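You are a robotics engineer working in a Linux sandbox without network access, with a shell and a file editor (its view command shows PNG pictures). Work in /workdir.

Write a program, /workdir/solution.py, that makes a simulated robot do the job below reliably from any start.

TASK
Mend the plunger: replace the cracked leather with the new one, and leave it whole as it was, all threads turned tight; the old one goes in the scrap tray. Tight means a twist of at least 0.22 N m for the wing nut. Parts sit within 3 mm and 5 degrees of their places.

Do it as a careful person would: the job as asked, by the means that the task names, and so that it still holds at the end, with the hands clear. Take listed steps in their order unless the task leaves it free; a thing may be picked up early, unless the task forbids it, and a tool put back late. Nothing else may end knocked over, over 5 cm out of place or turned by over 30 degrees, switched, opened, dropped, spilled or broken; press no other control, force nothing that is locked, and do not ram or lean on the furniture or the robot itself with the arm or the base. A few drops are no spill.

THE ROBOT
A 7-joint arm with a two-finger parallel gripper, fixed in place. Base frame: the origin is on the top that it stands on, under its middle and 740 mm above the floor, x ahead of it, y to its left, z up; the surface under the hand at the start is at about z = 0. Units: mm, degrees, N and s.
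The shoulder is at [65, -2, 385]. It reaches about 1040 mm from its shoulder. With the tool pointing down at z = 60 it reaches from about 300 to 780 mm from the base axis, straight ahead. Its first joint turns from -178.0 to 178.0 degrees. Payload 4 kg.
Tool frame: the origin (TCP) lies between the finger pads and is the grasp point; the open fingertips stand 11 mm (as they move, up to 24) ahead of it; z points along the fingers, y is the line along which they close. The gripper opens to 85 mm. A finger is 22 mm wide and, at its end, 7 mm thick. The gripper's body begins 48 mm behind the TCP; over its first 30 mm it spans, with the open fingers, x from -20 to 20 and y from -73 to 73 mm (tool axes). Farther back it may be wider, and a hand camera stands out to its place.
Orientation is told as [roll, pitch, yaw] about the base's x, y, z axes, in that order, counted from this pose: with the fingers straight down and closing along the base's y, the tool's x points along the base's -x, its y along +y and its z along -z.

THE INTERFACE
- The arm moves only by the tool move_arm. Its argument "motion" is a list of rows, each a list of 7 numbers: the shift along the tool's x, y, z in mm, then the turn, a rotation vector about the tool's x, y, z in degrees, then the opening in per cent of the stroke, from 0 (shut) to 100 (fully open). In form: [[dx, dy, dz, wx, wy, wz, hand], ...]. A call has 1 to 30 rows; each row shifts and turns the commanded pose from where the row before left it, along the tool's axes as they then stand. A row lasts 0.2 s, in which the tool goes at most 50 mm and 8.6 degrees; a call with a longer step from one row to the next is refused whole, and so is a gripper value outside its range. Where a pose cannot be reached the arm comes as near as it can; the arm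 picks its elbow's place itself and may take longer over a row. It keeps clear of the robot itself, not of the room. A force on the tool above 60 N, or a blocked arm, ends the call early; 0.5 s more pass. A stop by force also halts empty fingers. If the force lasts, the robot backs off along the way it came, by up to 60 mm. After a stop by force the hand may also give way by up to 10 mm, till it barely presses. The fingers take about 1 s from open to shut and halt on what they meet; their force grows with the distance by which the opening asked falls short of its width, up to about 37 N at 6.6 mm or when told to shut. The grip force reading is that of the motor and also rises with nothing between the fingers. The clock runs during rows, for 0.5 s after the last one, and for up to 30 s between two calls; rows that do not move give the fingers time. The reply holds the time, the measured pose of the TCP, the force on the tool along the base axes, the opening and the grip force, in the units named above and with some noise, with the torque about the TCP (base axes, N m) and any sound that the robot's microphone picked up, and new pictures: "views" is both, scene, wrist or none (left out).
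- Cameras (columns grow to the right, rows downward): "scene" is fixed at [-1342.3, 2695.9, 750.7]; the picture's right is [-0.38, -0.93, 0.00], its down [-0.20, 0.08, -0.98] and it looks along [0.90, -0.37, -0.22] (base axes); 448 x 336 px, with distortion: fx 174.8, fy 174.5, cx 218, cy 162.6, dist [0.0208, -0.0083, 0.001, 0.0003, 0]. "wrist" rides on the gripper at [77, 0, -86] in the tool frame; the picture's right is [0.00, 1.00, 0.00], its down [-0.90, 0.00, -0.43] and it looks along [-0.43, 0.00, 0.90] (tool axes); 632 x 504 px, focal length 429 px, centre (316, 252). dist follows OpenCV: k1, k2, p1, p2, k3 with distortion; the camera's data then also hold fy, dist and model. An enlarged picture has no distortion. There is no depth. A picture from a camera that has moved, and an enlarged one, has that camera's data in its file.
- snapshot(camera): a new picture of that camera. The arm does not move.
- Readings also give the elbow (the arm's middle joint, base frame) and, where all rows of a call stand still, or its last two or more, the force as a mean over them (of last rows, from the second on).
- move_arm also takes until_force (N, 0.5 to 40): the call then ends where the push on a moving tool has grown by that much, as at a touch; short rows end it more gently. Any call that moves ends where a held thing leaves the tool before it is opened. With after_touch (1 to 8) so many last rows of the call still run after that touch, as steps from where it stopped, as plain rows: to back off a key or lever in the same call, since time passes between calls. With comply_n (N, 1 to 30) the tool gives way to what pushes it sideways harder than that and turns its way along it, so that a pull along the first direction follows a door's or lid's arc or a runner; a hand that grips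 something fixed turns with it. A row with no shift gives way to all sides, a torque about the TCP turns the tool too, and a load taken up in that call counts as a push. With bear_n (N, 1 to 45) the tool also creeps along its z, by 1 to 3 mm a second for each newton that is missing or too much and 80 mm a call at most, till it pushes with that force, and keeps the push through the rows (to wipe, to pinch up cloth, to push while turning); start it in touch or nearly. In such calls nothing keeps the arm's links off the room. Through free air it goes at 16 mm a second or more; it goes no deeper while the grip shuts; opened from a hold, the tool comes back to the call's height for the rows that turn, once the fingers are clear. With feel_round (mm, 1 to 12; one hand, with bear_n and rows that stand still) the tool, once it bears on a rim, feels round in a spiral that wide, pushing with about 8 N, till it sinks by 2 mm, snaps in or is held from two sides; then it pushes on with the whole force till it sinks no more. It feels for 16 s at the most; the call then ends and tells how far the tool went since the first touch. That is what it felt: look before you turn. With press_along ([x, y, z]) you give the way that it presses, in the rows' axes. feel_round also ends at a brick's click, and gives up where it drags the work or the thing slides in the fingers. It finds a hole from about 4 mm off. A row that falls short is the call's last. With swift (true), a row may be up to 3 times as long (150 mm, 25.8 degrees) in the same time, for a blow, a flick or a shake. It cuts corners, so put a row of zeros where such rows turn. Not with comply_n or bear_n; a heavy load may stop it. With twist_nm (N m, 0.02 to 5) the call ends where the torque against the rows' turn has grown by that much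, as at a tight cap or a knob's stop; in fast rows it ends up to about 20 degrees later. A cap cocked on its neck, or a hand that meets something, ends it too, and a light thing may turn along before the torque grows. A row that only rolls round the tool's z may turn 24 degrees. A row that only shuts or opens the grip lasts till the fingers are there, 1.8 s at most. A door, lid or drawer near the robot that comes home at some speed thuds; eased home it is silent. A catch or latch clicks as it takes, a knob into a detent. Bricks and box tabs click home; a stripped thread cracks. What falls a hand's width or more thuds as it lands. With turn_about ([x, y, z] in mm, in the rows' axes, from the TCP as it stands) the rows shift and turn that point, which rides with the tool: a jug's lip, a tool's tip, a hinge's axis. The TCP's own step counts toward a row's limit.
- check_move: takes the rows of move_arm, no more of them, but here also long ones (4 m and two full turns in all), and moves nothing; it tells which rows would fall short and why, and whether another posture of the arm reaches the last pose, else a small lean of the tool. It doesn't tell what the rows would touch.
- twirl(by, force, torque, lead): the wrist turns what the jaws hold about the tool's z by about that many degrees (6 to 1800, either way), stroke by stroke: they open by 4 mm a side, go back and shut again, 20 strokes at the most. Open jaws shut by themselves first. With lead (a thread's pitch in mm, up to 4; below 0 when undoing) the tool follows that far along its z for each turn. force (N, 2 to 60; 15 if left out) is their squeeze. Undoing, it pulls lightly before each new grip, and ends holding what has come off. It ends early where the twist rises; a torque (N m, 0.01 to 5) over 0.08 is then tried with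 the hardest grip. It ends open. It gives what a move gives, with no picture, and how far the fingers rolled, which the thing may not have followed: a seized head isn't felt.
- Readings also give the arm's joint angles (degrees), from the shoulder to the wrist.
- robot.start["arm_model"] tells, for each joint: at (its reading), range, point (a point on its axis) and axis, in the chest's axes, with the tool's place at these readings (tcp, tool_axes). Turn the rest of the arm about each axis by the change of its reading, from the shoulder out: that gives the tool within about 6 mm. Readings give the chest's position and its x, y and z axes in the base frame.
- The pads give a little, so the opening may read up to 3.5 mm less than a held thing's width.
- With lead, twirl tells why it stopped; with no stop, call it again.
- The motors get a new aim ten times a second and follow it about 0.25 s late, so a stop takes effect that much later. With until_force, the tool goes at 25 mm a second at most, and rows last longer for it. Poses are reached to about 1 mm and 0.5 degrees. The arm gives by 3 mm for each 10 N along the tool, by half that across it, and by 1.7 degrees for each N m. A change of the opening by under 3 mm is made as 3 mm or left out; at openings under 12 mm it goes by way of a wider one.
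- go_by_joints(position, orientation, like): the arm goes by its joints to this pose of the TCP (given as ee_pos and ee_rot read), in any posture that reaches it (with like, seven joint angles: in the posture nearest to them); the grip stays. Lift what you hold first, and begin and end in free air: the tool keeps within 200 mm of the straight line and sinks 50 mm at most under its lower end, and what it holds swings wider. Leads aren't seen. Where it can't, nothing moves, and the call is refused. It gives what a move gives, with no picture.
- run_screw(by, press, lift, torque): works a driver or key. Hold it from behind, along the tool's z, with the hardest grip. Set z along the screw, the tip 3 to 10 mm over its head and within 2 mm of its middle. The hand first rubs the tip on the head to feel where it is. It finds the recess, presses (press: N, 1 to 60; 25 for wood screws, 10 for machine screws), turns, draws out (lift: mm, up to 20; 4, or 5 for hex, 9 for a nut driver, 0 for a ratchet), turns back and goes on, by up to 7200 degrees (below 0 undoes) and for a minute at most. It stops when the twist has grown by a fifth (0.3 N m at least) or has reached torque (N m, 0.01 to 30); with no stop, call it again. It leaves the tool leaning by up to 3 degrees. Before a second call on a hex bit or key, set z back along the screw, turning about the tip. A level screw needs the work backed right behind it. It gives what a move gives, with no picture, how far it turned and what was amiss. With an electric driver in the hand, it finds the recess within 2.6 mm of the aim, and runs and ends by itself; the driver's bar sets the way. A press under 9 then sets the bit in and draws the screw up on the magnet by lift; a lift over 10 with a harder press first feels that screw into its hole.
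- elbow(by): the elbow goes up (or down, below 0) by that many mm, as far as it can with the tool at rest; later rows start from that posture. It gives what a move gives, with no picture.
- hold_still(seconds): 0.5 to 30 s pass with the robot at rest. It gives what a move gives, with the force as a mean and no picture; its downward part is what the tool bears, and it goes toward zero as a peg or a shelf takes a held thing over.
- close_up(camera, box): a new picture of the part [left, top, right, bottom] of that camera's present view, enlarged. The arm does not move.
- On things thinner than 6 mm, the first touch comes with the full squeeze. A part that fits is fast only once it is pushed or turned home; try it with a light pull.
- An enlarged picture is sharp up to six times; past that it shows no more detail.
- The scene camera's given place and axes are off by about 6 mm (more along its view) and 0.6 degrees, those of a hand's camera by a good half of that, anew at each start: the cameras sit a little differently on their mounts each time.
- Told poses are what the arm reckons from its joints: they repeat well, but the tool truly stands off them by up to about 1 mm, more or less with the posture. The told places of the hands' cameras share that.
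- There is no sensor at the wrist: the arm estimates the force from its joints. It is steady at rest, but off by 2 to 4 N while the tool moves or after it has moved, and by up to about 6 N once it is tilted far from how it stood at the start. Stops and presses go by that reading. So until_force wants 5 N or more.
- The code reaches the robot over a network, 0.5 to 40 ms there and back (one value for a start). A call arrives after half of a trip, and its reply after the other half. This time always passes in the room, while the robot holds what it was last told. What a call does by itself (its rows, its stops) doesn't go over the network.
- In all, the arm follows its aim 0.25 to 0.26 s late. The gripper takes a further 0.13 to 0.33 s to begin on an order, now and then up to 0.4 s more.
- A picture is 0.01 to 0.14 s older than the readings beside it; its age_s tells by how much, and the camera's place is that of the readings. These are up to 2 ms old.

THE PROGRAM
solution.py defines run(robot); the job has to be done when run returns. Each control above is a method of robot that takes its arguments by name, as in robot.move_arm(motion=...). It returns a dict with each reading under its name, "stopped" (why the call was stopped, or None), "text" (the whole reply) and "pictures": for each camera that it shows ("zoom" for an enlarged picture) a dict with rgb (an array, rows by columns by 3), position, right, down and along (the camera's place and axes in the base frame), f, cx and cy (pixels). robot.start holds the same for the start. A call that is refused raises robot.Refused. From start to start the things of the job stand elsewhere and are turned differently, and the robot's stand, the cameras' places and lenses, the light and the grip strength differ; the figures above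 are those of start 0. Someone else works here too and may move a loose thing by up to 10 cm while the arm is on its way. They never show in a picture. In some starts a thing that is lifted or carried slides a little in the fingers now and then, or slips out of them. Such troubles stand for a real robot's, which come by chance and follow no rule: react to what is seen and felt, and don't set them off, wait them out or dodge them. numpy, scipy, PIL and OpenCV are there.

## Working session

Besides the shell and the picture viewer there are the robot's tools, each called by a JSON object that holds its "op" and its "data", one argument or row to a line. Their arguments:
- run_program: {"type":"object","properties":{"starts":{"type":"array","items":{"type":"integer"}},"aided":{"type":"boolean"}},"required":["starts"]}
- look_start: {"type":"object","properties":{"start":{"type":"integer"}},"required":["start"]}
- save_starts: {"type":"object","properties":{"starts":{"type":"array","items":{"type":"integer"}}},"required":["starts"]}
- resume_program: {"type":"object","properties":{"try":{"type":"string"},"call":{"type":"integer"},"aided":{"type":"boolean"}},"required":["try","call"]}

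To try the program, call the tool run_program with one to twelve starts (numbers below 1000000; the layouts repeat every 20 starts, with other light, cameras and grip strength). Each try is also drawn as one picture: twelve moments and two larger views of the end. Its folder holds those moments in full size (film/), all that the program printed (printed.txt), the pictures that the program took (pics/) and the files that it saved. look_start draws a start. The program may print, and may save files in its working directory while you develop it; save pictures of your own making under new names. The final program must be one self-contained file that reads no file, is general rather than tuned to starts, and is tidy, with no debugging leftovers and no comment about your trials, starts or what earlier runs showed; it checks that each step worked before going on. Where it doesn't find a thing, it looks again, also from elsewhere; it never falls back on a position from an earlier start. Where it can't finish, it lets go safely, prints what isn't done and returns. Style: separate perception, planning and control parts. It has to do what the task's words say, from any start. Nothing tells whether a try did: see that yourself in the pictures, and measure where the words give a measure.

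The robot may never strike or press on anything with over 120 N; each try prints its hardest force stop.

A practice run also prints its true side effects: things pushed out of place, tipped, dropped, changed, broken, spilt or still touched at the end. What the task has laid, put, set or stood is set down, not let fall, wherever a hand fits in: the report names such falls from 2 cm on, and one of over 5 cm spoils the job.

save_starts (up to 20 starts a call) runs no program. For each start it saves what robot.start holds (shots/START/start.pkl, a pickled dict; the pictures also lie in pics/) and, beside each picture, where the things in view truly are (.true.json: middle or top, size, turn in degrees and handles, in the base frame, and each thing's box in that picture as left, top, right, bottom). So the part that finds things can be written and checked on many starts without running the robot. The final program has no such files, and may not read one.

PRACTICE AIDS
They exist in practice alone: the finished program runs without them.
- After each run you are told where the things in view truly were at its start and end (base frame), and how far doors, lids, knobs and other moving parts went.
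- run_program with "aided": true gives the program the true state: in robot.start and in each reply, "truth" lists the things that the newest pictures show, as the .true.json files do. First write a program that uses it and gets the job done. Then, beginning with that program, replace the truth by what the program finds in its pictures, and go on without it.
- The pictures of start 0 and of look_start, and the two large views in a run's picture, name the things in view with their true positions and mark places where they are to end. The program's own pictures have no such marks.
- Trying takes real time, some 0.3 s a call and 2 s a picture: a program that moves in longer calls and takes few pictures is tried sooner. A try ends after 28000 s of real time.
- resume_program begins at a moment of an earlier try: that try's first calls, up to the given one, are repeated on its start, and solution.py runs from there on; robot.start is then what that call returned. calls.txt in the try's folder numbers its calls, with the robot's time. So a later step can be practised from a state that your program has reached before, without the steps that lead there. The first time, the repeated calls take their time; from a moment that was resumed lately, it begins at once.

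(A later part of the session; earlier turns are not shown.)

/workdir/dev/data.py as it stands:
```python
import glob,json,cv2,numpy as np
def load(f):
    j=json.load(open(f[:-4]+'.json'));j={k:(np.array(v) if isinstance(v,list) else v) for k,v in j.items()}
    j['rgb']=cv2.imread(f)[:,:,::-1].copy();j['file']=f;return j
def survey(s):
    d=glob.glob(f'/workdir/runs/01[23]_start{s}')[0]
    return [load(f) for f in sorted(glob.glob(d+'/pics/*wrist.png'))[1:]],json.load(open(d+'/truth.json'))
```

```bash
cd /workdir; cat dev/p1_see.py dev/p2_things.py
```

```text
# ====================================================================== perception

# Tests on a pixel's red and blue (log ratios to green) and its log brightness, all three
# counted from the bench's own, which takes out the light and the camera's colour cast.
COLOURS = {
    'bench': lambda r, b, v: (np.hypot(r - .005, b + .015) < .05) & (v > -1),
    'paper': lambda r, b, v: (np.hypot(r + .04, b - .135) < .04) & (v > -.6),
    'steel': lambda r, b, v: (np.hypot(r + .08, b - .21) < .05) & (v > -.75),
    'bright': lambda r, b, v: (np.hypot(r + .04, b - .17) < .13) & (v > -.6),
    'green': lambda r, b, v: (r < -.15) & (b < .15) & (v < -.3),
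    'red': lambda r, b, v: r > .5,
    'brass': lambda r, b, v: (b < -.18) & (r > .02) & (r < -.5 * b + .02) & (r < .33),
    'tan': lambda r, b, v: (b < -.24) & (r > .2) & (r > -.5 * b + .02),
    'brown': lambda r, b, v: (r > .18) & (r < .4) & (b > -.25) & (b < -.03),
    'black': lambda r, b, v: (np.hypot(r, b - .15) < .15) & (v < -.9),
}


def log_colour(rgb):
    logs = np.log(cv2.GaussianBlur(rgb.astype(np.float32), (0, 0), 1) + 4)
    return np.dstack([logs[..., 0] - logs[..., 1], logs[..., 2] - logs[..., 1], logs.mean(2)])


def bench_colour(pictures):
    """The yellowest of the colours that fill much of the pictures."""
    pixels = np.vstack([log_colour(p['rgb'])[:300:3, ::3].reshape(-1, 3) for p in pictures])
    seeds = pixels[::37]
    share = cKDTree(pixels[:, :2]).query_ball_point(seeds[:, :2], .03, return_length=True)
    common = seeds[share > .3 * share.max()]
    colour = common[np.argmin(common[:, 1])]
    for _ in range(5):
        colour = np.median(pixels[np.linalg.norm(pixels[:, :2] - colour[:2], axis=1) < .04], 0)
    return colour


def finger_reach(gap):
    """How far the fingertips stand ahead of the TCP at this opening."""
    return np.interp(gap, [0, 21, 45, 58, 85], [24, 23.5, 21.3, 19, 11])


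class View:
    """A wrist picture, with the camera's pose and the picture's colour classes."""

    def __init__(self, picture, tool, gap, bench, mount=None):
        self.tool = tool
        self.told = np.eye(4)
        axes = np.array([picture['right'], picture['down'], picture['along']]).T
        self.told[:3, :3] = Rotation.from_matrix(axes).as_matrix()
        self.told[:3, 3] = picture['position']
        self.camera = self.told if mount is None else self.told @ mount
        self.focal = picture['f']
        self.centre = np.array([picture['cx'], picture['cy']]) - .5
        self.image = cv2.GaussianBlur(picture['rgb'].astype(np.float32), (0, 0), .7)
        self.bench = bench
        self.free = np.ones(self.image.shape[:2], bool)
        self._rgb, self._masks = picture['rgb'], {}
        self._leave_out_fingers(gap, slack=4 if mount is None else .5)

    @property
    def eye(self):
        return self.camera[:3, 3]

    def _leave_out_fingers(self, gap, slack):
        inner, tip = gap / 2 - slack, finger_reach(gap) + slack
        pad = lattice((-11 - slack, 11 + slack), (inner, gap / 2 + 8 + slack), (tip, tip - 40))
        back = lattice((-13, 13), (inner + 3, gap / 2 + 22 + slack), (tip - 24, -50))
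        link = lattice((-20, 20), (inner + 8, 95), (tip - 46, -55))
        for side, block in itertools.product((1, -1), (pad, back, link)):
            self.leave_out(placed(self.tool, block * (1, side, 1)))

    def leave_out(self, points):
        """Count the part of the picture that these points span as unseen."""
        corners = self.project(points).clip(-2e4, 2e4).round().astype(np.int32)
        covered = np.zeros(self.free.shape, np.uint8)
        cv2.fillConvexPoly(covered, cv2.convexHull(corners), 1)
        self.free, self._masks = self.free & (covered == 0), {}

    def mask(self, colours):
        """Where the picture has one of these colours (names parted by blanks)."""
        if colours not in self._masks:
            channels = np.moveaxis(log_colour(self._rgb) - self.bench, 2, 0)
            tests = [COLOURS[name](*channels) for name in colours.split()]
            self._masks[colours] = np.any(tests, 0) & self.free
        return self._masks[colours]

    def project(self, points, camera=None):
        camera = self.camera if camera is None else camera
        local = (points - camera[:3, 3]) @ camera[:3, :3]
        return self.centre + self.focal * local[..., :2] / np.maximum(local[..., 2:], 1)

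    def unproject(self, pixels, z):
        """Where the rays through the pixels come down to the height z."""
        rays = np.c_[(pixels - self.centre) / self.focal, np.ones(len(pixels))]
        rays = rays @ self.camera[:3, :3].T
        return self.eye + rays * (z - self.eye[2]) / np.minimum(rays[:, 2:], -.05)

    def lookup(self, mask, points):
        """The mask's value at each point's pixel; false outside the picture."""
        column, row = np.moveaxis(self.project(points).round().astype(int), -1, 0)
        height, width = mask.shape
        inside = (column >= 0) & (column < width) & (row >= 0) & (row < height)
        return inside & mask[row.clip(0, height - 1), column.clip(0, width - 1)]


def rim(radius, z, face, side=0, centre=(0, 0), count=None):
    """Edge samples of a circle: point, tangent and the normals of the two faces that meet.

    face is +1 or -1 as the flat face looks up or down, side is 1 on an outer wall."""
    points = circle(radius, z, count or int(12 + 2 * radius), centre)
    radial = (points - (*centre, z)) / radius
    flat = np.tile(face * UP, (len(points), 1))
    return np.stack([points, np.cross(UP, radial), flat, radial if side else flat], 1)


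class Shape:
    """A thing's looks, in its own frame.

    probes: (colours, points) that show these colours; the first probe's first point is
    the anchor from which a search starts. rims: its edges. walls: (radius, bottom, top)
    of round walls, whose outlines are edges too. period: its turn symmetry, 0 if round."""

    def __init__(self, probes, rims=(), walls=(), period=0, grain=6):
        self.probes, self.walls, self.period, self.grain = probes, walls, period, grain
        self.rims = np.concatenate(rims) if rims else np.zeros((0, 4, 3))

    def edges(self, pose, eye):
        """Points and tangents of the edges that face the eye, in the thing's frame."""
        eye = placed(inverse(pose), eye[None])[0]
        facing = np.einsum('nkd,nd->nk', self.rims[:, 2:], eye - self.rims[:, 0]).max(1) > 0
        points, tangents = [self.rims[facing, 0]], [self.rims[facing, 1]]
        for radius, bottom, top in self.walls:
            if np.hypot(*eye[:2]) > 1.3 * radius:
                spread = np.degrees(np.arccos(radius / np.hypot(*eye[:2])))
                heights = np.arange(bottom + 1.5, top - 1, 2.5)[:, None] * UP
                for side in (1, -1):
                    points.append(radius * heading(bearing(eye) + side * spread) + heights)
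                    tangents.append(np.tile(UP, (len(heights), 1)))
        return np.vstack(points), np.vstack(tangents)


def likeness(views, shape, poses):
    """For each pose, how well the probes meet their colours: 0 to 1."""
    score = np.ones(len(poses))
    for colours, points in shape.probes:
        world = placed(poses, points)
        hits = sum(view.lookup(view.mask(colours), world).mean(1) for view in views)
        seen = sum(view.lookup(view.free, world).mean(1) for view in views)
        score *= (hits + .02) / (np.maximum(seen, .7) + .02)
    return score ** (1 / len(shape.probes))


def align(views, shape, pose, reach, turn=0.):
    """The likest pose near this one, shifted along the bench and turned about the vertical."""
    while True:
        steps = np.linspace(-1, 1, 7)
        trials = lattice(steps * reach, steps * reach, steps * turn if turn else (0,))
        poses = level_poses(trials[:, :2] + pose[:2, 3], trials[:, 2])
        scores = likeness(views, shape, poses @ shifted(pose, -pose[:3, 3] * (1, 1, 0)))
        best = trials[scores > scores.max() - .01].mean(0)
        pose = pose_of((*(best[:2] + pose[:2, 3]), 0), (0, 0, best[2])) @ shifted(
            pose, -pose[:3, 3] * (1, 1, 0))
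        if reach < shape.grain / 2:
            return pose, likeness(views, shape, pose[None])[0]
        reach, turn = reach / 2, turn / 2


def search(views, shape, allowed=None):
    """The likest pose of a thing that stands anywhere on the bench, and its score."""
    colours, (anchor, *_) = shape.probes[0]
    spots = np.vstack([view.unproject(np.argwhere(view.mask(colours))[::3, ::-1], anchor[2])
                       for view in views])[:, :2]
    spots = np.unique((spots / shape.grain).round(), axis=0) * shape.grain
    spots = spots[np.hypot(*spots.T) < 1200]
    if allowed is not None and len(spots):
        spots = spots[allowed(spots)]
    if not len(spots):
        return None, 0.
    step = 10 if shape.period else 0
    yaws = np.arange(0, shape.period, step) if step else (0,)
    trials = [level_poses(spots, yaw) @ pose_of(-anchor * (1, 1, 0)) for yaw in yaws]
    scores = np.concatenate([likeness(views, shape, poses) for poses in trials])
    trials = np.concatenate(trials)[np.argsort(-scores)[:4]]
    return best_of(align(views, shape, pose, shape.grain, step) for pose in trials)


def best_of(findings):
    return max(findings, key=lambda finding: finding[1], default=(None, 0.))


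def edge_offsets(view, points, tangents, reach):
    """For each model point: how its pixel moves across the edge as the point moves, how
    many pixels away the picture's edge lies, and how clear that edge is."""
    pixels = view.project(points)
    along = view.project(points + .1 * tangents) - pixels
    normals = along[:, ::-1] * (1, -1) / (np.linalg.norm(along, axis=1)[:, None] + 1e-9)
    slopes = np.stack([((view.project(points + .01 * axis) - pixels) * normals).sum(1) / .01
                       for axis in np.eye(3)], 1)
    span = max(reach * np.median(np.linalg.norm(slopes, axis=1)), 1.5)
    steps = np.arange(-np.ceil(2 * span) - 2, np.ceil(2 * span) + 3) / 2
    grid = (pixels[:, None] + steps[:, None] * normals[:, None]).astype(np.float32)
    profile = cv2.remap(view.image, grid[..., 0], grid[..., 1], cv2.INTER_CUBIC,
                        borderMode=cv2.BORDER_REPLICATE)
    contrast = np.linalg.norm(profile[:, 2:] - profile[:, :-2], axis=2)
    before, middle, after = contrast[:, :-2], contrast[:, 1:-1], contrast[:, 2:]
    peaks = np.sqrt(middle) * ((middle >= before) & (middle > after))
    peaks = peaks * np.exp(-.5 * (steps[2:-2] / span) ** 2)
    pick = (np.arange(len(points)), peaks.argmax(1))
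    bend = np.minimum(before[pick] + after[pick] - 2 * middle[pick], -1e-6)
    offsets = steps[2:-2][pick[1]] + np.clip((before[pick] - after[pick]) / bend / 4, -.25, .25)
    clearness = np.clip((middle[pick] - 2.5) / 6, 0, 1) * (peaks[pick] > 0)
    return slopes, offsets, clearness


def fit_edges(views, shape, pose, play, axes=np.eye(3), reach=2.5):
    """Fit a pose to the pictures' edges. play is the spread allowed for the three shifts
    and three turns along axes. Returns the pose and the share of the edges that were met."""
    start, twist, play = pose, np.zeros(6), np.maximum(play, 1e-3)
    about = np.eye(4)
    about[:3, :3], about[:3, 3] = axes, placed(pose, shape.rims[:, 0]).mean(0)
    for reach in np.geomspace(reach, .5, 5):
        rows, offsets, clearness = [], [], []
        for view in views:
            points, tangents = shape.edges(pose, view.eye)
            points, tangents = placed(pose, points), tangents @ pose[:3, :3].T
            seen = view.lookup(view.free, points)
            if seen.sum() > 5:
                slopes, away, clear = edge_offsets(view, points[seen], tangents[seen], reach)
                turns = np.radians(np.cross(points[seen] - about[:3, 3], slopes))
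                rows.append(np.c_[slopes @ axes, turns @ axes])
                offsets.append(away)
                clearness.append(clear)
        if not rows:
            return start, 0.
        rows, offsets, clearness = np.vstack(rows), np.hstack(offsets), np.hstack(clearness)
        step = np.zeros(6)
        for scale in np.geomspace(max(2 * np.median(abs(offsets)), .5), .5, 6):
            weights = clearness / (1 + ((offsets - rows @ step) / scale) ** 2) ** 2
            step = np.linalg.solve(rows.T * weights @ rows + np.diag(play ** -2.),
                                   rows.T * weights @ offsets - twist / play ** 2)
        twist = twist + step
        pose = about @ twist_pose(twist) @ inverse(about) @ start
    return pose, np.mean(clearness * (abs(offsets - rows @ step) < .8))


# ---------------------------------------------------------------- what things look like

STUD_TIP = 157.
LEAFLET_FOOT = lattice((-210, 210), (-96.5, 96.5), (0,))
LEAFLET_FACE = np.array([(-210, -96.5, 0), (210, -96.5, 0), (210, 54.5, 265), (-210, 54.5, 265)])
TRAY_HALF, TRAY_HEIGHT, TRAY_FLOOR = (65., 50.), 25., 4.
PLATE_HALF, PLATE_TOP = (70., 45.), 10.
SCREWS = lattice((-58.1, 58.1), (-33.1, 33.1), (10.7,))
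WINGS = np.array([(13, 0, 8), (13, 0, 16), (17, 0, 22), (20.5, 0, 12), (21.5, 0, 20.5)])
WINGS = np.vstack([WINGS, WINGS * (-1, 1, 1)])

TRAY = Shape(
    [('steel', np.vstack([(0, 0, TRAY_FLOOR), rectangle(50, 35, TRAY_FLOOR, 25)])),
     ('bench', rectangle(76, 61, 12, 25))],
    period=180, grain=12)
PLUNGER = Shape(
    [('green', circle(17, 143, 10)[[2, 1, 3, 6, 7, 8]]), ('brass', circle(8, STUD_TIP, 8)),
     ('brown', rectangle(65, 40, PLATE_TOP, 25)), ('bench', rectangle(80, 55, 5, 30))],
    period=360)
SCREW = Shape([('bright', circle(2, 0, 8)), ('brown', circle(6.5, 0, 12))],
              [rim(3.6, 0, 1)], grain=2)
HEAD = Shape(
    [('brass', circle(8, STUD_TIP, 16)), ('bright', circle(2, STUD_TIP, 8))],
    [rim(10.5, STUD_TIP, 1), rim(5.35, STUD_TIP, 1), rim(22.5, 143, 1)], grain=2)


def find_leaflet(views):
    """Pose of the standing leaflet whose outline covers the most paper and the least bench."""
    gains = [(view.mask('paper') * 1. - 2 * view.mask('bench'))[::4, ::4] for view in views]
    paper = np.vstack([view.unproject(np.argwhere(view.mask('paper'))[::20, ::-1], 120)
                       for view in views])
    if len(paper) < 200:
        return None

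    def loss(place):
        pose, total = level_poses(place[None, :2], place[2] / 3)[0], 0.
        for view, gain in zip(views, gains):
            outline = np.zeros(gain.shape, np.uint8)
            for piece in (LEAFLET_FOOT, LEAFLET_FACE):
                corners = (4 * view.project(placed(pose, piece))).clip(-3e4, 3e4).astype(np.int32)
                cv2.fillConvexPoly(outline, cv2.convexHull(corners), 1, shift=4)
            total -= gain[outline > 0].sum()
        return total

    fits = []
    for yaw in range(0, 360, 30):
        start = np.r_[np.median(paper[:, :2], 0), 3 * yaw]
        options = dict(initial_simplex=start + 50 * np.eye(4, 3), xatol=2, fatol=20)
        fits.append(minimize(loss, start, method='Nelder-Mead', options=options))
    x, y, yaw = min(fits, key=lambda fit: fit.fun).x
    return pose_of((x, y, 0), (0, 0, yaw / 3))


class Part:
    """A loose part, in a frame under its middle with z along its bore.

    seat: the height of its underside on the stud. grip: the TCP's place in its frame for
    work on the stud, as (toward the wrist, up), and leans: the tool's leans that suit it.
    squeeze: the opening to ask for when holding it; a soft part goes oval under that.
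    rights_itself: the tilt from which it falls back onto its underside. reversible: either
    end may be up. marks: probes that tell its top from its bottom."""

    def __init__(self, name, colours, inside, rims, wall, seat, grip, leans=(0,), squeeze=0.,
                 rights_itself=25, reversible=False, marks=(), period=0):
        self.name, self.colours, self.seat = name, colours, seat
        self.grip, self.leans, self.squeeze, self.soft = grip, leans, squeeze, squeeze > 0
        self.rights_itself, self.reversible = rights_itself, reversible
        self.radius, self.waist = wall[0], (wall[1] + wall[2]) / 2
        self.shape = Shape([(colours, inside)], rims, [wall], period, grain=3)
        self.marked = Shape([(colours, inside), *marks])
        self.body = np.vstack([self.shape.rims[::3, 0], circle(self.radius, self.waist, 16)])
        self.span = np.hypot(self.body[:, 0], self.body[:, 1]).max()
        self.opening = 2 * self.span + 12
        self.middle = self.body[:, 2].max() / 2 * UP

    def lowest(self, pose):
        return placed(pose, self.body)[..., 2].min(-1)

    def centre(self, pose):
        return placed(pose, self.middle[None])[0]

    def width(self, hold):
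        """Its extent along the line on which the fingers close."""
        return np.ptp(placed(hold, self.body)[:, 1])


def tube(radius, bore, height):
    return [rim(radius, height, 1, 1), rim(bore, height, 1), rim(radius, 0, -1, 1)]


def wing_edges():
    outline = np.array([(10.5, 0, 3.7), (22.2, 0, 9.7), (23.6, 0, 22), (16.1, 0, 24), (10, 0, 15)])
    for end, side in itertools.product((1, -1), (1, -1)):
        for a, b in zip(outline[:-1] * (end, 1, 1), outline[1:] * (end, 1, 1)):
            tangent = (b - a) / np.linalg.norm(b - a)
            normals = (0, side, 0), np.cross((0, end, 0), tangent)
            yield np.array([(point + (0, 2.5 * side, 0), tangent, *normals)
                            for point in np.linspace(a, b, 7)[1:-1]])


def cup_leather(name, colours, reversible):
    inside = np.vstack([circle(14, 4, 8), circle(27, 18, 16), circle(26, 4, 12)])
    rims = [rim(29.2, 19.1, 1, 1), rim(26.05, 19.1, 1), rim(5.6, 4.1, 1, count=32),
            rim(29, 4, -1, 1, count=36), rim(26.5, 0, -1, count=36), rim(5.6, 0, -1, count=32)]
    return Part(name, colours, inside, rims, (29.1, 4, 19), seat=75, grip=(3, 24.5),
                leans=(38, 46, 54), squeeze=49, rights_itself=74, reversible=reversible)


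NUT = Part('wing nut', 'brass', np.vstack([circle(8.5, 13, 8), circle(8.5, 1.5, 8), WINGS]),
           [*tube(10.5, 5.35, 14), rim(5.35, 0, -1), *wing_edges()], (10.5, 0, 14),
           seat=143, grip=(0, 26), period=180)
CAGE = Part('valve cage', 'green red', np.vstack([circle(20.5, 34, 16), circle(20.5, 2, 16)]),
            tube(22.6, 5.5, 36), (22.6, 0, 36), seat=107, grip=(0, 31),
            marks=[('red', np.vstack([circle(11, z, 24) for z in (8, 11, 14)])),
                   ('green', circle(11, 36, 12))])
RING = Part('brass ring', 'brass', np.vstack([circle(20.5, 26, 16), circle(20.5, 2, 16)]),
            [*tube(22.6, 5.55, 28), rim(5.55, 0, -1)], (22.6, 0, 28),
            seat=79, grip=(0, 38.5), reversible=True)
OLD_LEATHER = cup_leather('cracked leather', 'black', reversible=True)
NEW_LEATHER = cup_leather('new leather', 'tan', reversible=False)
LEATHER_ON_BENCH = Shape([*NEW_LEATHER.shape.probes, ('bench steel', circle(38, 10, 16))])


def overturned(part, pose):
    """The pose with the part's two ends changed round."""
    return pose @ pose_of(2 * part.middle, (180, 0, 0))


def calibrate(views, plunger):
    """The camera's offset on its mount and the plunger's pose, from views round the plunger."""
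    screws, heads = [], []
    for view in views:
        head, score = align([view], HEAD, plunger, 16)
        head, fit = fit_edges([view], HEAD, head, (3, 3, 4, 0, 0, 0), reach=1.5)
        if score < .7 or fit < .4:
            continue
        tip = placed(head, STUD_TIP * UP[None])
        heads.append((view, placed(inverse(view.camera), tip)[0]))
        for screw in SCREWS:
            place, score = align([view], SCREW, plunger @ pose_of(screw), 14)
            place, fit = fit_edges([view], SCREW, place, (2, 2, 0, 0, 0, 0), reach=1.5)
            if score > .8 and fit > .4:
                screws.append((view, screw, view.project(place[:3, 3])))
    if len(heads) < 3 or len(screws) < 4:
        return None

    def model(x):
        return twist_pose(x[:6]), shifted(plunger @ pose_of(rpy=(0, 0, x[8])), (*x[6:8], 0))

    def errors(x):
        mount, stand = model(x)
        terms = [.4 * x[:6] / (3, 3, 3, .3, .3, .3)]
        for view, screw, pixel in screws:
            terms.append(.5 * (view.project(placed(stand, screw[None])[0], view.told @ mount) - pixel))
        for view, seen in heads:
            tip = placed(inverse(view.told @ mount) @ stand, STUD_TIP * UP[None])[0]
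            terms.append(view.focal * (tip[:2] / tip[2] - seen[:2] / seen[2]))
            terms.append([100 * (tip[2] / seen[2] - 1)])
        return np.concatenate(terms)

    fit = least_squares(errors, np.zeros(9), loss='soft_l1', f_scale=.5)
    return model(fit.x) if np.median(abs(fit.fun)) < .8 else None


def settle_part(view, part, pose, reach):
    """Pose of a part that has moved along the bench by up to reach, and how well it fits."""
    turn = 12 if part.shape.period or tilt_of(pose) > 10 else 0
    pose, score = align([view], part.shape, pose, reach, turn)
    if score < .7:
        return pose, 0.
    starts = (shifted(pose, shift) for shift in lattice((-2, 0, 2), (-2, 0, 2), (0,)))
    return best_of(fit_edges([view], part.shape, start, (3, 3, 0, 0, 0, turn / 2), reach=1.5)
                   for start in starts)


def spots_of(view, part):
    """Where the view shows patches of the part's colour and of about its size."""
    mask = cv2.morphologyEx(view.mask(part.colours).astype(np.uint8), cv2.MORPH_CLOSE,
                            np.ones((5, 5)))
    _, _, stats, pixels = cv2.connectedComponentsWithStats(mask)
    spots = view.unproject(pixels[1:], 15)
    depths = (spots - view.eye) @ view.camera[:3, 2]
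    sizes = stats[1:, cv2.CC_STAT_AREA] * (depths / view.focal) ** 2 / (np.pi * part.radius ** 2)
    return spots[(sizes > .25) & (sizes < 3.5) & (np.hypot(spots[:, 0], spots[:, 1]) < 1100)]


def fallen_part(views, part, spot):
    """Pose of a part that lies in any attitude near the spot, and how well it fits."""
    steps = np.arange(-56, 57, 3.5)
    voxels = spot + lattice(steps, steps, steps + 8)
    votes = sum(view.lookup(view.mask(part.colours), voxels) * 1.
                - view.lookup(view.free & ~view.mask(part.colours), voxels) * 3 for view in views)
    if votes.max() < 2:
        return None, 0.
    voxels = voxels[votes >= min(votes.max(), 2)]
    centre = spot
    for _ in range(4):
        distances = np.linalg.norm(voxels - centre, axis=1)
        centre = voxels[distances < distances.min() + 1.3 * part.span].mean(0)

    spins = range(0, part.shape.period, 20) or (0,)
    angles = [(spin, tilt, around) for tilt in range(0, 181, 15) for spin in spins
              for around in np.linspace(0, 360, int(24 * np.sin(np.radians(tilt))) + 1, False)]
    turns = np.tile(np.eye(4), (len(angles), 1, 1))
    turns[:, :3, :3] = Rotation.from_euler('zyz', angles, degrees=True).as_matrix()
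    shifts = lattice((0, -3, 3), (0, -3, 3), (0, -3, 3, -6, 6))
    trials = np.array([shifted(turns @ pose_of(-part.middle), centre + shift) for shift in shifts])
    scores = np.array([likeness(views, part.shape, poses) for poses in trials])
    scores -= .002 * np.linalg.norm(shifts, axis=1)[:, None] + (part.lowest(trials) < -4)
    starts = [trials[scores[:, k].argmax(), k] for k in np.argsort(-scores.max(0))[:30]]

    def fitted(start):
        return fit_edges(views, part.shape, start, (3, 3, 3, 8, 8, 8), reach=2.5)

    pose, fit = best_of(map(fitted, starts))
    for _ in range(2):
        pose, fit = best_of(fitted(shifted(pose, shift)) for shift in shifts if abs(shift[2]) < 4)
    if part is not NUT:
        findings = [(pose, fit), fitted(overturned(part, pose))]
        pose, fit = max(findings, key=lambda found: (
            -tilt_of(found[0]) if part is RING
            else found[1] * likeness(views, part.marked, found[0][None])[0]))
    return pose, fit * (likeness(views, part.shape, pose[None])[0] > .7)


def part_on_stud(view, part, plunger, heights):
    """Pose of a part that sits on the stud at about one of these heights, and its fit."""
    yaws = np.arange(0, part.shape.period or 1, 3)
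    turned = level_poses(np.zeros((len(yaws), 2)), yaws)
    findings = []
    for z in heights:
        scores = likeness([view], part.shape, raised(plunger, z) @ turned)
        best = np.radians(2 * yaws[scores > scores.max() - .04])
        yaw = np.degrees(np.angle(np.exp(1j * best).sum())) / 2
        start = raised(plunger, z) @ pose_of(rpy=(0, 0, yaw))
        findings.append(fit_edges([view], part.shape, start, (.3, .3, 3, 0, 0, 5), reach=1.5))
    pose, fit = best_of(findings)
    return pose, fit * (likeness([view], part.shape, pose[None])[0] > .6)


def part_in_hand(view, part, hold, gap):
    """The held part's pose in the tool's frame, starting from the last known, and its fit."""
    across = hold[1, :3]
    oval = np.eye(4)
    if part.soft:
        oval[:3, :3] += (min((gap + 1.7) / 58.4, 1) - 1) * np.outer(across, across)

    def fitted(start):
        pose, fit = fit_edges([view], part.shape, view.tool @ start @ oval,
                              (2, .7, 2, 1, 3, 0), view.tool[:3, :3], reach=1.5)
        return inverse(view.tool) @ pose @ inverse(oval), fit

    found = fitted(hold)
    if found[1] > .7:
        return found
    steps = np.arange(-12, 13, 2.)
    slides = lattice(steps, (0,), steps, (0,), range(-30, 31, 6), (0,))
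    pads = pose_of((0, 0, 10))
    starts = np.array([pads @ twist_pose(slide) @ inverse(pads) @ hold for slide in slides])
    scores = likeness([view], part.shape, view.tool @ starts @ oval)
    scores -= .002 * np.linalg.norm(slides / (1, 1, 1, 3, 3, 3), axis=1)
    return best_of([found] + [fitted(start) for start in starts[np.argsort(-scores)[:80]]])
```

```bash
cd /workdir; cat dev/p3_plan.py dev/p4_ctl.py
```

```text
# ======================================================================== planning

SWINGS = range(-150, 151, 15)
LEANS = np.arange(-46, 64, 2)
LEANING_TOOLS = np.array([tool_pose((0, 0, 0), 0, lean) for lean in LEANS])


class Kinematics:
    """The arm in its plain posture: elbow up, wrist not flipped."""

    def __init__(self, start):
        chest = pose_of(start['chest position'])
        chest[:3, :3] = np.transpose(start['chest axes'])
        model = start['arm_model']
        points = placed(chest, np.array([*model['point'], model['tcp']]))
        self.shoulder = np.r_[points[0, :2], points[1, 2]]
        links = np.diff([self.shoulder, *points[[3, 5, 7]]], axis=0)
        self.upper_arm, self.forearm, self.hand = np.linalg.norm(links, axis=1)

    def posture(self, tools):
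        """For a stack of tool poses: the joint angles, the elbows and the wrists."""
        fingers = tools[:, :3, 2]
        wrist = tools[:, :3, 3] - self.hand * fingers
        span = wrist - self.shoulder
        length, out = np.linalg.norm(span, axis=1), unit(span * (1, 1, 0))
        upper, lower = self.upper_arm, self.forearm
        bend = np.arccos(np.clip((length ** 2 - upper ** 2 - lower ** 2) / (2 * upper * lower), -1, 1))
        lift = np.arccos(span[:, 2] / length) - np.arctan2(lower * np.sin(bend),
                                                          upper + lower * np.cos(bend))
        elbow = self.shoulder + upper * (np.sin(lift)[:, None] * out + np.cos(lift)[:, None] * UP)
        forearm = unit(wrist - elbow)
        hinge = unit(np.cross(forearm, fingers))
        joints = np.c_[bearing(out.T), np.degrees(np.c_[lift, 0 * lift, bend]),
                       angle_about(-forearm, np.cross(UP, out), hinge),
                       angle_about(hinge, forearm, fingers),
                       angle_about(-fingers, hinge, -tools[:, :3, 1])]
        return joints, elbow, wrist

    def strain(self, tools):
        """What each pose costs: near a joint's limit, the robot's body or a flip of the wrist."""
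        joints, _, wrist = self.posture(tools)
        _, _, _, bend, roll, pitch, spin = abs(joints.T)
        inward = excess(240, np.hypot(*(wrist - self.shoulder).T[:2]))
        strain = (excess(25, bend) + 3 * excess(bend, 132) + excess(roll, 95) + excess(spin, 145)
                  + 2 * excess(28, pitch) + 3 * excess(pitch, 105) + inward)
        return np.where(bend > 3, strain, np.inf)


def swing_of(pose):
    """The tool's yaw, counted from the one that puts the camera on the far side."""
    return wrapped(tool_angles(pose)[2] - bearing(pose[:3, 3]) - 180)


def yaw_at(position, swing):
    return bearing(position) + 180 + swing


def glide(start, goal):
    """Poses from start to goal that go round the robot's base and never wind up the wrist."""
    def polar(pose):
        x, y, z = pose[:3, 3]
        return np.r_[np.hypot(x, y), bearing((x, y)), z, tool_angles(pose)[:2], swing_of(pose)]

    first, last = polar(start), polar(goal)
    count = int(max(np.linalg.norm(goal[:3, 3] - start[:3, 3]) / 30,
                    np.linalg.norm((last - first)[3:] + (0, 0, last[1] - first[1])) / 7)) + 1
    return [tool_pose(radius * heading(around) + z * UP, around + 180 + swing, lean, roll)
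            for radius, around, z, roll, lean, swing in np.linspace(first, last, count + 1)[1:]]


def hand_spheres(gap):
    """Centres and radii of balls that cover the hand, in the tool's frame."""
    tip, side = finger_reach(gap), gap / 2
    groups = [(lattice((-7, 7), (-side - 4, side + 4), (tip - 3, tip - 14, tip - 24)), 4),
              (lattice((0,), (-side - 12, side + 12), (tip - 38,)), 13),
              (lattice((0,), (-side - 14, side + 14), (-42,)), 18),
              (lattice((0,), (-50, 0, 50), (-68,)), 23),
              (circle(42, -90, 8), 10),
              (lattice((0,), (0,), range(-115, -290, -40)), 50),
              (lattice((45, 85), (-15, 15), (-105,)), 27)]
    return (np.vstack([centres for centres, _ in groups]),
            np.concatenate([np.full(len(centres), radius) for centres, radius in groups]))


def finger_bottom(tools, gap):
    """The height of the fingertips' lowest corner."""
    corners = lattice((-11, 11), (-gap / 2, gap / 2), (finger_reach(gap),))
    return placed(tools, corners)[..., 2].min(-1)


def viewing_pose(target, distance, yaw, lean, dip):
    """The tool pose whose camera has the target dip degrees under the line of the fingers."""
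    ray = np.array([-np.sin(np.radians(dip)), 0, np.cos(np.radians(dip))])
    tool = tool_pose((0, 0, 0), yaw, lean)
    return shifted(tool, target - placed(tool, (CAMERA_IN_TOOL + distance * ray)[None])[0])


def upright_pose(hold, position, yaw):
    """The tool pose that has the held part upright at the position."""
    tool = tool_pose((0, 0, 0), yaw)
    turn = unit(np.cross((tool @ hold)[:3, 2], UP)) * tilt_of(tool @ hold)
    tool = twist_pose(np.r_[0, 0, 0, turn]) @ tool
    return shifted(tool, position - (tool @ hold)[:3, 3])


def resting_pose(part, hold, position, yaw, lean):
    """The tool pose that has the held part, or else the fingertips, down on the position."""
    tool = tool_pose((0, 0, 0), yaw, lean)
    bottom = min(part.lowest(tool @ hold), finger_bottom(tool, part.width(hold)))
    return shifted(tool, position - np.r_[part.centre(tool @ hold)[:2], bottom])


def lean_cost(lean):
    return .7 * excess(lean, 45) + .7 * excess(-30, lean) + .05 * abs(lean)


def best_rest(part, hold):
    """The lean at which to let go of the held part so that it ends upright, or failing
    that on its side; and what that rest costs."""
    poses = LEANING_TOOLS @ hold
    tilts = tilt_of(poses)
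    if part.reversible:
        tilts = np.minimum(tilts, 180 - tilts)
    falls = excess(part.lowest(poses), finger_bottom(LEANING_TOOLS, part.width(hold)))
    costs = np.where(tilts <= part.rights_itself, 4 * np.sqrt(tilts), 80 + 1.5 * abs(tilts - 90))
    costs += lean_cost(LEANS) + 2 * falls
    return LEANS[costs.argmin()], costs.min()


def working_grasps(part, pose, lift):
    """The grasps of an upright part that suit the work on the stud."""
    if part is NUT:
        yaws = [bearing(pose[:3, 0]) + half for half in (0, 180)]
    else:
        yaws = [yaw_at(pose[:3, 3], swing) for swing in SWINGS]
    back, up = part.grip
    options = []
    for yaw, lean in itertools.product(yaws, part.leans):
        grasp = tool_pose(pose[:3, 3] + back * heading(yaw) + up * UP, yaw, lean)
        options.append(([raised(grasp, lift), raised(grasp, lift / 2), grasp],
                        abs(swing_of(grasp)) / 8 + lean - part.leans[0]))
    return options


def suits_stud(part, hold, gap):
    """Whether the part is held nearly enough as for the work on the stud."""
    tool = upright_pose(hold, np.zeros(3), 0)
    roll, lean, _ = tool_angles(tool)
    return (abs(roll) < 6 and part.leans[0] - 9 < lean < part.leans[-1] + 9
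            and -3 < tool[2, 3] - part.grip[1] < 7 and np.hypot(*tool[:2, 3]) < 10
            and -9 * part.soft - 3 < gap - 2 * part.radius < 3)


def pinches(part, pose):
    """The level lines along which the fingers can close on a part: a point and the tool's yaw."""
    along, across, axis = pose[:3, :3].T
    if part is NUT:
        lines = [(along, 19), (across, 7), (axis, 7)]
    elif abs(axis[2]) > .98:
        lines = [(heading(angle), part.waist) for angle in range(0, 180, 15)]
    else:
        lines = [(unit(np.cross(axis, UP)), part.waist)] + [(axis, part.waist)] * (not part.soft)
    return [(pose[:3, 3] + z * axis, bearing(line) + side)
            for line, z in lines if abs(line[2]) < .45 for side in (90, -90)]


def rescue_grasps(part, pose, floor):
    """Grasps of a part in any attitude, rated by how well it can then be set down."""
    options = []
    for (point, yaw), lean, sink in itertools.product(pinches(part, pose), LEANS[::6], (14, 8)):
        grasp = tool_pose((0, 0, 0), yaw, lean)
        width = part.width(inverse(grasp) @ pose)
        tip = placed(grasp, np.array([(-11 * np.clip(lean / 45, -1, 1), 0, finger_reach(width))]))[0]
        bottom = max(point[2] - sink, floor + .8)
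        grasp = shifted(grasp, np.r_[(point - tip)[:2], bottom - finger_bottom(grasp, width)])
        cost = best_rest(part, inverse(grasp) @ pose)[1] + lean_cost(lean) + 14 - sink
        for way in (60 * UP, 30 * UP - 40 * grasp[:3, 2]):
            options.append(([shifted(grasp, way), shifted(grasp, way / 2), grasp],
                            cost + abs(swing_of(grasp)) / 8 + np.hypot(*way[:2]) / 10))
    return options


class Planner:
    """Knows what stands on the bench, and picks poses and routes that keep clear of it.

    An option is a list of tool poses that follow one another, together with its cost."""

    CELLS = lattice(np.arange(-300, 1110, 10), np.arange(-800, 1010, 10), (0,))

    def __init__(self, kinematics):
        self.kinematics = kinematics
        self.obstacles, self.hulls, self.shunned = {}, {}, []
        self.occupied = None

    def note(self, name, points, hull=None):
        """Record an obstacle's points, and the corners of what it covers in a picture."""
        self.obstacles[name] = cKDTree(points)
        if hull is not None:
            self.hulls[name] = hull

    def forget(self, name):
        self.obstacles.pop(name, None)
        self.hulls.pop(name, None)

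    def note_leaflet(self, pose):
        wedge = lattice(np.linspace(-215, 215, 36), np.linspace(-100, 100, 21), range(0, 275, 10))
        _, y, z = wedge.T
        wedge = wedge[z <= np.minimum(1.76 * (y + 102), 6 * (104 - y))]
        self.note('leaflet', placed(pose, wedge), placed(pose, LEAFLET_FACE))

    def note_plunger(self, pose):
        plate = lattice(*(np.linspace(-half, half, 25) for half in PLATE_HALF), (PLATE_TOP,))
        self.note('stand', placed(pose, np.vstack(
            [plate] + [rectangle(32, 26, z, 8) for z in (20, 30, 40, 50)])))
        stack = placed(pose, np.vstack(
            [circle(26, z, 12) for z in range(65, 170, 10)] + [circle(5, STUD_TIP, 4)]))
        self.note('stack', stack, stack)

    def note_tray(self, pose):
        self.note('tray', placed(pose, np.vstack(
            [rectangle(*TRAY_HALF, z, 6) for z in (8, 16, TRAY_HEIGHT)])))

    def map_bench(self, views):
        """Whatever was not seen as bare bench, and is nothing known, counts as a low obstacle."""
        bare = np.zeros(len(self.CELLS), bool)
        for view in views:
            mask = cv2.erode(view.mask('bench').astype(np.uint8), np.ones((5, 5))) > 0
            bare |= view.lookup(mask, self.CELLS)
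        self.occupied = cKDTree(self.CELLS[~bare])
        known = cKDTree(np.vstack([tree.data for tree in self.obstacles.values()]) * (1, 1, 0))
        unknown = ~bare & (known.query(self.CELLS, distance_upper_bound=50)[0] > 48)
        self.note('clutter', self.CELLS[unknown] + 20 * UP)

    def clearance(self, points, ignore=()):
        """Each point's distance from the nearest obstacle, up to 100."""
        distances = [tree.query(points, distance_upper_bound=100)[0]
                     for name, tree in self.obstacles.items() if name not in ignore]
        return np.min(distances, 0).clip(0, 100)

    def room(self, tools, gap, load=None, ignore=()):
        """For each tool pose, how far the forearm, the hand and its load are from the obstacles."""
        centres, radii = hand_spheres(gap)
        if load is not None:
            centres, radii = np.vstack([centres, load]), np.r_[radii, np.zeros(len(load))]
        _, elbow, wrist = self.kinematics.posture(tools)
        forearm = wrist[:, None] + np.arange(0, .8, .2)[:, None] * (elbow - wrist)[:, None]
        return np.minimum((self.clearance(placed(tools, centres), ignore) - radii).min(1),
                          self.clearance(forearm, ignore).min(1) - 55)

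    def ranked(self, options, gap, load=None, ignore=()):
        """The pose lists of the options that are clear and in reach, the best first."""
        paths = np.array([poses for poses, _ in options])
        tools = paths.reshape(-1, 4, 4)
        room = self.room(tools, gap, load, ignore).reshape(len(paths), -1).min(1)
        costs = np.array([cost for _, cost in options]) + 2 * excess(20, room) + 6 * excess(6, room)
        costs += self.kinematics.strain(tools).reshape(len(paths), -1).max(1)
        for failed in self.shunned:
            away = inverse(failed) @ paths[:, -1]
            turned = np.trace(away[:, :3, :3], axis1=1, axis2=2) < 1 + 2 * np.cos(np.radians(20))
            costs += 30 * (~turned & (np.linalg.norm(away[:, :3, 3], axis=1) < 15))
        return [list(paths[k]) for k in np.argsort(costs) if room[k] > 1 and np.isfinite(costs[k])]

    def routes(self, start, goal, gap, load=None):
        """Clear routes from start to goal, the best first."""
        top = max(start[2, 3], goal[2, 3])
        plans = [[start, goal]]
        for z in [top] + [z for z in (120, 170, 220, 270, 330, 400) if z > top + 15]:
            first, last = (raised(pose, z - pose[2, 3]) for pose in (start, goal))
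            upright = [tool_pose(pose[:3, 3], tool_angles(pose)[2]) for pose in (first, last)]
            plans += [[start, first, last, goal], [start, first, *upright, last, goal]]
        least = min(8, self.room(np.array([start, goal]), gap, load).min() - 1.5)
        rated = []
        for plan in plans:
            route = [pose for a, b in zip(plan, plan[1:]) if abs(a - b).max() > .02
                     for pose in glide(a, b)] or [goal]
            room = self.room(np.array(route), gap, load)
            strain = self.kinematics.strain(np.array(route)).clip(0, 200)
            if room.min() >= least:
                rated.append((np.sum(1 + excess(25, room) ** 2 / 30 + strain / 8), route))
        return [route for _, route in sorted(rated, key=lambda rating: rating[0])]

    def viewpoints(self, start, target, distance, dip, leans, earlier=()):
        """Options to see the target along a clear line, unlike that of the earlier views."""
        options = []
        for swing, lean in itertools.product(SWINGS[::2], leans):
            tool = viewing_pose(target, distance, yaw_at(target, swing), lean, dip)
            ray = unit(placed(tool, CAMERA_IN_TOOL[None])[0] - target)
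            hidden = excess(18, self.clearance(target + np.arange(60, 220, 15)[:, None] * ray).min())
            alike = [excess(ray @ unit(view.eye - target), .85) for view in earlier]
            turn = np.linalg.norm(twist_of(inverse(start) @ tool)[3:])
            options.append(([tool], turn / 10 + abs(swing) / 15 + 6 * hidden + 500 * sum(alike)))
        return options

    def parking_spots(self, near):
        """A few bare spots with room for the hand, well inside the bench, the handiest first."""
        reach = np.hypot(self.CELLS[:, 0], self.CELLS[:, 1])
        spots = self.CELLS[(reach > 400) & (reach < 720)]
        room = self.occupied.query(spots)[0]
        for name, tree in self.obstacles.items():
            distance = cKDTree(tree.data * (1, 1, 0)).query(spots)[0]
            room = np.minimum(room, distance - (40 if name == 'leaflet' else 0))
        costs = (np.linalg.norm(spots[:, :2] - near[:2], axis=1) + 4 * excess(85, room)
                 + excess(180, self.obstacles['clutter'].query(spots)[0]) / 2
                 + excess(500, np.hypot(spots[:, 0], spots[:, 1])) / 2)
        chosen = []
        for k in np.argsort(costs):
            if room[k] > 50 and all(np.linalg.norm(spots[k] - spot) > 45 for spot, _ in chosen):
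                chosen.append((spots[k], costs[k] / 5))
                if len(chosen) == 12:
                    break
        return chosen


# ========================================================================= control

STROKE = 85.


class Arm:
    """Moves the tool through poses. Every move starts from the measured pose."""

    def __init__(self, robot):
        self.robot, self.reading = robot, robot.start
        self.opening = self.gap

    @property
    def pose(self):
        roll, lean, yaw = self.reading['ee_rot']
        return tool_pose(self.reading['ee_pos'], yaw, lean, roll)

    @property
    def joints(self):
        return np.array(self.reading['joint angles'])

    @property
    def gap(self):
        return self.reading['finger_gap']

    @property
    def empty(self):
        """Whether the fingers have come to the opening asked, with nothing to stop them."""
        return self.gap < self.opening + 1.5

    @property
    def twist(self):
        """The torque on the tool about the vertical."""
        return self.reading['moment'][2]

    def off(self, pose):
        """The tool's distance and angle from the pose."""
        move = twist_of(inverse(self.pose) @ pose)
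        return np.linalg.norm(move[:3]), np.linalg.norm(move[3:])

    def rows(self, poses, step, turn):
        """Rows of at most this shift and turn that lead through the poses."""
        rows, here = [], self.pose
        for pose in poses:
            move = twist_of(inverse(here) @ pose)
            count = int(max(np.linalg.norm(move[:3]) / step, np.linalg.norm(move[3:]) / turn)) + 1
            for share in np.arange(1, count + 1) / count:
                rows.append(twist_of(inverse(twist_pose(move * (share - 1 / count)))
                                     @ twist_pose(move * share)))
            here = pose
        return rows

    def motion(self, rows):
        hand = float(np.clip(100 * self.opening / STROKE, 0, 100))
        return [[*map(float, row), hand] for row in rows]

    def run(self, rows, **options):
        """Run the rows; returns whether something stopped them."""
        for first in range(0, len(rows), 30):
            try:
                self.reading = self.robot.move_arm(motion=self.motion(rows[first:first + 30]),
                                                   **options)
            except self.robot.Refused as refusal:
                raise Trouble(f'a move was refused: {refusal}') from refusal
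            reason = self.reading['stopped']
            if reason and 'held thing' in reason:
                raise Trouble('it slipped out of the fingers')
            if reason:
                return True
        return False

    def follow(self, poses, step=35.):
        if self.run(self.rows(poses, step, 8)):
            raise Trouble(f"the arm met something ({self.reading['stopped']})")

    def can_follow(self, poses):
        rows = self.rows(poses[::-(len(poses) // 30 + 1)][::-1], 500, 90)
        try:
            return 'fall short' not in self.robot.check_move(motion=self.motion(rows))['text']
        except self.robot.Refused:
            return False

    def settle(self, pose, within):
        for _ in range(3):
            if max(self.off(pose)) < within:
                return
            self.follow([pose], step=15)

    def approach(self, pose):
        """Go gently toward the pose; returns whether a touch ended the move."""
        return self.run(self.rows([pose], 5, 8), until_force=7)

    def wait(self, rows=2):
        self.run([np.zeros(6)] * rows)

    def grip(self, opening):
        self.opening = opening
        self.wait()

    def roll(self, angle, rise=0., rate=20., **options):
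        """Turn the upright tool about its own axis, anticlockwise from above."""
        count = int(abs(angle) / rate) + 1
        return self.run([np.array([0, 0, -rise, 0, 0, -angle]) / count] * count, **options)

    def feel_round(self, width):
        """Press down lightly and circle till the load sinks."""
        down = (-UP @ self.pose[:3, :3]).tolist()
        self.run([np.zeros(6)] * 5, bear_n=6, press_along=down, feel_round=width)

    def jump(self, pose, joints):
        """Go by the joints, in free air, to the pose in the posture nearest to these."""
        try:
            self.reading = self.robot.go_by_joints(
                position=pose[:3, 3].tolist(), orientation=tool_angles(pose).tolist(),
                like=joints.tolist())
        except self.robot.Refused:
            return False
        return True

    def raise_elbow(self):
        """Bring the elbow back up where it has swung far to one side."""
        if abs(self.joints[2]) > 35:
            with contextlib.suppress(self.robot.Refused):
                self.reading = self.robot.elbow(by=250)

    def picture(self):
        return self.robot.snapshot(camera='wrist')['pictures']['wrist']
```

```bash
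cd /workdir; cat dev/p9_dev.py dev/sm.py dev/r.py; ls runs
```

```text
# ---- dev logging
import time as _time, traceback as _tb, pickle as _pk
np.set_printoptions(precision=2, suppress=True, linewidth=220)
_LOG = open('log.txt', 'w', buffering=1)
_S = dict(depth=0, job=None, truth={}, shots=[])
def _log(*a):
    j = _S['job']
    print('%6.1f' % (j.arm.reading['t'] if j else 0), '  ' * _S['depth'] + ' '.join(map(str, a)), file=_LOG)
def _fmt(x):
    if isinstance(x, np.ndarray) and x.shape == (4, 4):
        return 'P(%s tilt %.1f yaw %.0f)' % (x[:3, 3], tilt_of(x), bearing(x[:3, 0]))
    if isinstance(x, (float, np.floating)): return '%.2f' % x
    if isinstance(x, Part): return x.name
    if isinstance(x, tuple) and len(x) < 4: return '(' + ', '.join(map(_fmt, x)) + ')'
    if isinstance(x, (list, View, Shape)): return '.'
    return str(x).replace('\n', '')[:90]
def _truth(part):
    t = _S['truth'].get(part.name)
    return '' if t is None else 'TRUE %s z0 %s yaw %s tilt %s' % (t['centre'][:2], t['foot_top_z'][0], t['yaw'], t['tilt'])
def _state():
    r = _S['job'].arm.reading
    return '%s %s F%s Mz %s gap %s/%.0f J%s' % (r['ee_pos'], r['ee_rot'], r['ft_force'], r['moment'][2], r['finger_gap'], r['gripper_force'], [round(x) for x in r['joint angles']])
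def _wrap_method(cls, name, state=False):
    f = getattr(cls, name, None)
    if f is None: return
    def g(self, *a, **k):
        if not state: _log('>', name, *map(_fmt, a), _S['job'].part.name if name in ('add', 'remove') else '')
        _S['depth'] += 1
        try: r = f(self, *a, **k)
        except Exception as e:
            _log('!!', name, repr(e)); raise
        finally: _S['depth'] -= 1
        if state: _log(name, *map(_fmt, a), k or '', '->', _fmt(r), _state())
        return r
    setattr(cls, name, g)
def _wrap_function(name):
    f = globals().get(name)
    if f is None: return
    def g(*a, **k):
        t = _time.process_time(); r = f(*a, **k); extra = ''
        if name == 'part_in_hand':
            extra = 'slide %s world %s' % (twist_of(r[0] @ inverse(a[2]))[[4]].round(1).tolist() + (r[0][:3, 3] - a[2][:3, 3]).round(1).tolist(), _fmt(a[0].tool @ r[0]))
        if name == 'calibrate' and r: extra = twist_of(r[0])
        part = [x for x in a if isinstance(x, Part)]
        _log('=', name, '#%d' % len(_S['shots']), *map(_fmt, part), _fmt(r), extra, *map(_truth, part), '%.1fs' % (_time.process_time() - t))
        return r
    globals()[name] = g
for _n in ('survey', 'measure_plunger', 'reach', 'find_tray', 'find_on_stud', 'find', 'let_go', 'free_hand', 'pick_up', 'set_down', 'take_off_stud', 'slide_on', 'work_down', 'unscrew', 'screw_down', 'tighten', 'remove', 'add', 'remember', 'withdraw'): _wrap_method(Job, _n)
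for _n in ('travel',): _wrap_method(Job, _n, True)
for _n in ('approach', 'feel_round', 'roll', 'grip', 'jump'): _wrap_method(Arm, _n, True)
for _n in ('calibrate', 'settle_part', 'part_on_stud', 'part_in_hand', 'find_leaflet', 'fallen_part', 'spots_of'): _wrap_function(_n)
_init = Job.__init__
def _i(self, robot):
    _init(self, robot); _S['job'] = self
    _go, _check = robot.go_by_joints, robot.check_move
    def go(**k):
        try: return _go(**k)
        except robot.Refused as e: _log('REFUSED', str(e)[:300]); raise
    def check(**k):
        r = _check(**k)
        if 'fall short' in r['text']: _log('SHORT', r['text'].replace('\n', ' ')[:260])
        return r
    try: robot.go_by_joints, robot.check_move = go, check
    except Exception as e: _log('cannot wrap', e)
Job.__init__ = _i
def _picture(self):
    r = self.robot.snapshot(camera='wrist'); t = r.get('truth') or []
    _S['truth'] = {x['name']: x for x in t}; j = _S['job']
    _S['shots'].append(dict(t=self.reading['t'], tool=self.pose, gap=self.gap, truth=_S['truth'], held=j.part and j.part.name, hold=j.hold, position=r['pictures']['wrist']['position']))
    return r['pictures']['wrist']
Arm.picture = _picture
_arun = Arm.run
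def _r(self, rows, **o):
    try: return _arun(self, rows, **o)
    finally:
        ex = [x for x in self.reading['text'].split('\n') if x.split(':')[0] not in ('t','ee_pos','ee_rot','ft_force','moment','finger_gap','gripper_force','elbow','chest position','chest axes','pictures','truth','joint angles','mean force') and not x.startswith('joints allow')]
        if ex: _log('~', ' | '.join(ex)[:230])
Arm.run = _r
_run = run
def run(robot):
    try: _run(robot); print('END', _S['job'].arm.reading['t'])
    except Exception as e:
        open('tb.txt','w').write(_tb.format_exc()); print('EXC', repr(e)[:200])
    j = _S['job']
    _pk.dump(dict(shots=_S['shots'], bench=j.bench, mount=j.mount, plunger=j.plunger), open('shots.pkl', 'wb'))
import sys,re,glob
# short story of runs
for d in sorted(glob.glob('/workdir/runs/'+sys.argv[1]),key=lambda d:int(d.split('start')[-1])):
    out=[];on=False;last=''
    for l in open(d+'/log.txt'):
        m=re.search(r'> (add|remove) (\w+ \w+)',l)
        if m: out.append('\n  %s %s %s:'%(l.split()[0],m[1],m[2][:7]))
        if '> screw_down' in l: out.append('\n  screw:')
        if '> work_down' in l: on=True
        elif '> let_go' in l or '!!' in l: on=False
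        m=re.search(r'part_in_hand #(\d+).*\), ([\d.]+)\) slide.*world P\(\[\s*\S+\s+\S+\s+(\S+?)\s*\].*z0 ([-\d.]+).*tilt (\d+)',l)
        if m and (on or float(m[2])<.5): out.append(' z%d/t%s'%(float(m[4]),m[5])+('(#%s fit %s)'%(m[1],m[2]) if float(m[2])<.5 else ''))
        if 'feel_round' in l and '~' not in l: out.append(' feel')
        if '!!' in l:
            t=re.search(r'(Trouble|NoWay|\w+Error)\((.*)\)',l)
            if t and t[2]!=last: out.append(' !!'+t[2][:70]);last=t[2]
        else: last=''
        if '> find ' in l or '> find_on' in l or '> free_hand' in l: out.append(' '+l.split()[2])
        m=re.search(r'(fallen_part|settle_part|part_on_stud) #(\d+) \w+ \w+ \((?:P\(\[(.*?)\] tilt ([\d.]+).*?\)|None), ([\d.]+)\)(.*)',l)
        if m and (m[1]=='fallen_part' or float(m[5])<.55):
            t=re.search(r'z0 (\S+).*tilt (\d+)',m[6]);out.append(' %s#%s(t%s f%s%s)'%(m[1][:6],m[2],m[4],m[5],' true z%s t%s'%(t[1],t[2]) if t else ''))
        if 'SHORT' in l: out.append(' short')
        if 'REFUSED' in l and float(l.split()[0])>5: out.append(' refused')
        if 'jump' in l and float(l.split()[0])>15: out.append(' JUMP'+('+' if '-> True' in l else '-'))
        m=re.search(r'roll -5 .*Mz (\S+)',l)
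        if m: out.append(' '+m[1])
    s=''.join(out)
    if len(sys.argv)<3: s='\n'.join(x for x in s.split('\n') if not x.endswith(':'))
    print(d.split('/')[-1],s)
import sys,glob,pickle,json;sys.path.insert(0,'/workdir/dev')
from data import *
exec(''.join(open(f).read() for f in sorted(glob.glob('/workdir/dev/p[0-5]_*.py'))))
np.set_printoptions(precision=2,suppress=True,linewidth=200)
PARTS={p.name:p for p in (NUT,CAGE,RING,OLD_LEATHER,NEW_LEATHER)}
class Run:
    def __init__(s,d):
        s.d=d=glob.glob('/workdir/runs/'+d)[0];s.__dict__.update(pickle.load(open(d+'/shots.pkl','rb')))
        s.files=[f for f in sorted(glob.glob(d+'/pics/*wrist.png')+glob.glob(d+'/pics/*zoom.png')) if not f.endswith('000_wrist.png')]
    def shot(s,n): return s.shots[n-1]
    def view(s,n):
        h=s.shots[n-1];p=load(s.files[n-1]);assert np.allclose(p['position'],h['position'],atol=.2),(p['position'],h['position'])
        return View(p,h['tool'],h['gap'],s.bench,s.mount)
def draw(v,sh,pose,out=600,size=None,label=''):
    pts,_=sh.edges(pose,v.camera[:3,3]);X=placed(pose,pts);uv=v.project(X);c=(uv.min(0)+uv.max(0))/2;size=size or int(max(np.ptp(uv,axis=0))*1.25)+10;k=out/size
    im=cv2.warpAffine(np.ascontiguousarray(v._rgb[:,:,::-1]),np.array([[k,0,out/2-k*c[0]],[0,k,out/2-k*c[1]]]),(out,out),flags=cv2.INTER_CUBIC)
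    im=(255*(im/255.)**.7).astype(np.uint8)
    for q,s in zip((uv-c)*k+out/2,v.lookup(v.free,X)): cv2.circle(im,tuple((q*16).round().astype(int)),20,(0,0,255) if s else (255,0,0),-1,cv2.LINE_AA,4)
    cv2.putText(im,str(label),(4,16),0,.55,(0,255,255),1)
    return im
def tile(ims,cols,out='/workdir/dev/m.png'):
    ims=list(ims)
    while len(ims)%cols: ims.append(np.zeros_like(ims[0]))
    cv2.imwrite(out,np.vstack([np.hstack(ims[i:i+cols]) for i in range(0,len(ims),cols)]))
002_start1
003_start9
004_start9
005_start9
006_start9
007_start9
008_start9
009_start9
010_start9
011_start9
012_start0
012_start1
012_start2
012_start3
012_start4
012_start5
012_start6
012_start7
012_start8
012_start9
013_start10
013_start11
013_start12
013_start13
013_start14
013_start15
013_start16
013_start17
013_start18
013_start19
014_start9
015_start9
016_start9
017_start0
017_start1
017_start2
017_start3
017_start4
017_start5
017_start6
017_start7
017_start8
017_start9
018_start2
019_start5
020_start10
020_start11
020_start12
020_start13
020_start14
020_start15
020_start16
020_start17
021_start0
022_start1
022_start10
022_start11
022_start2
022_start5
022_start8
023_start0
023_start5
023_start8
```

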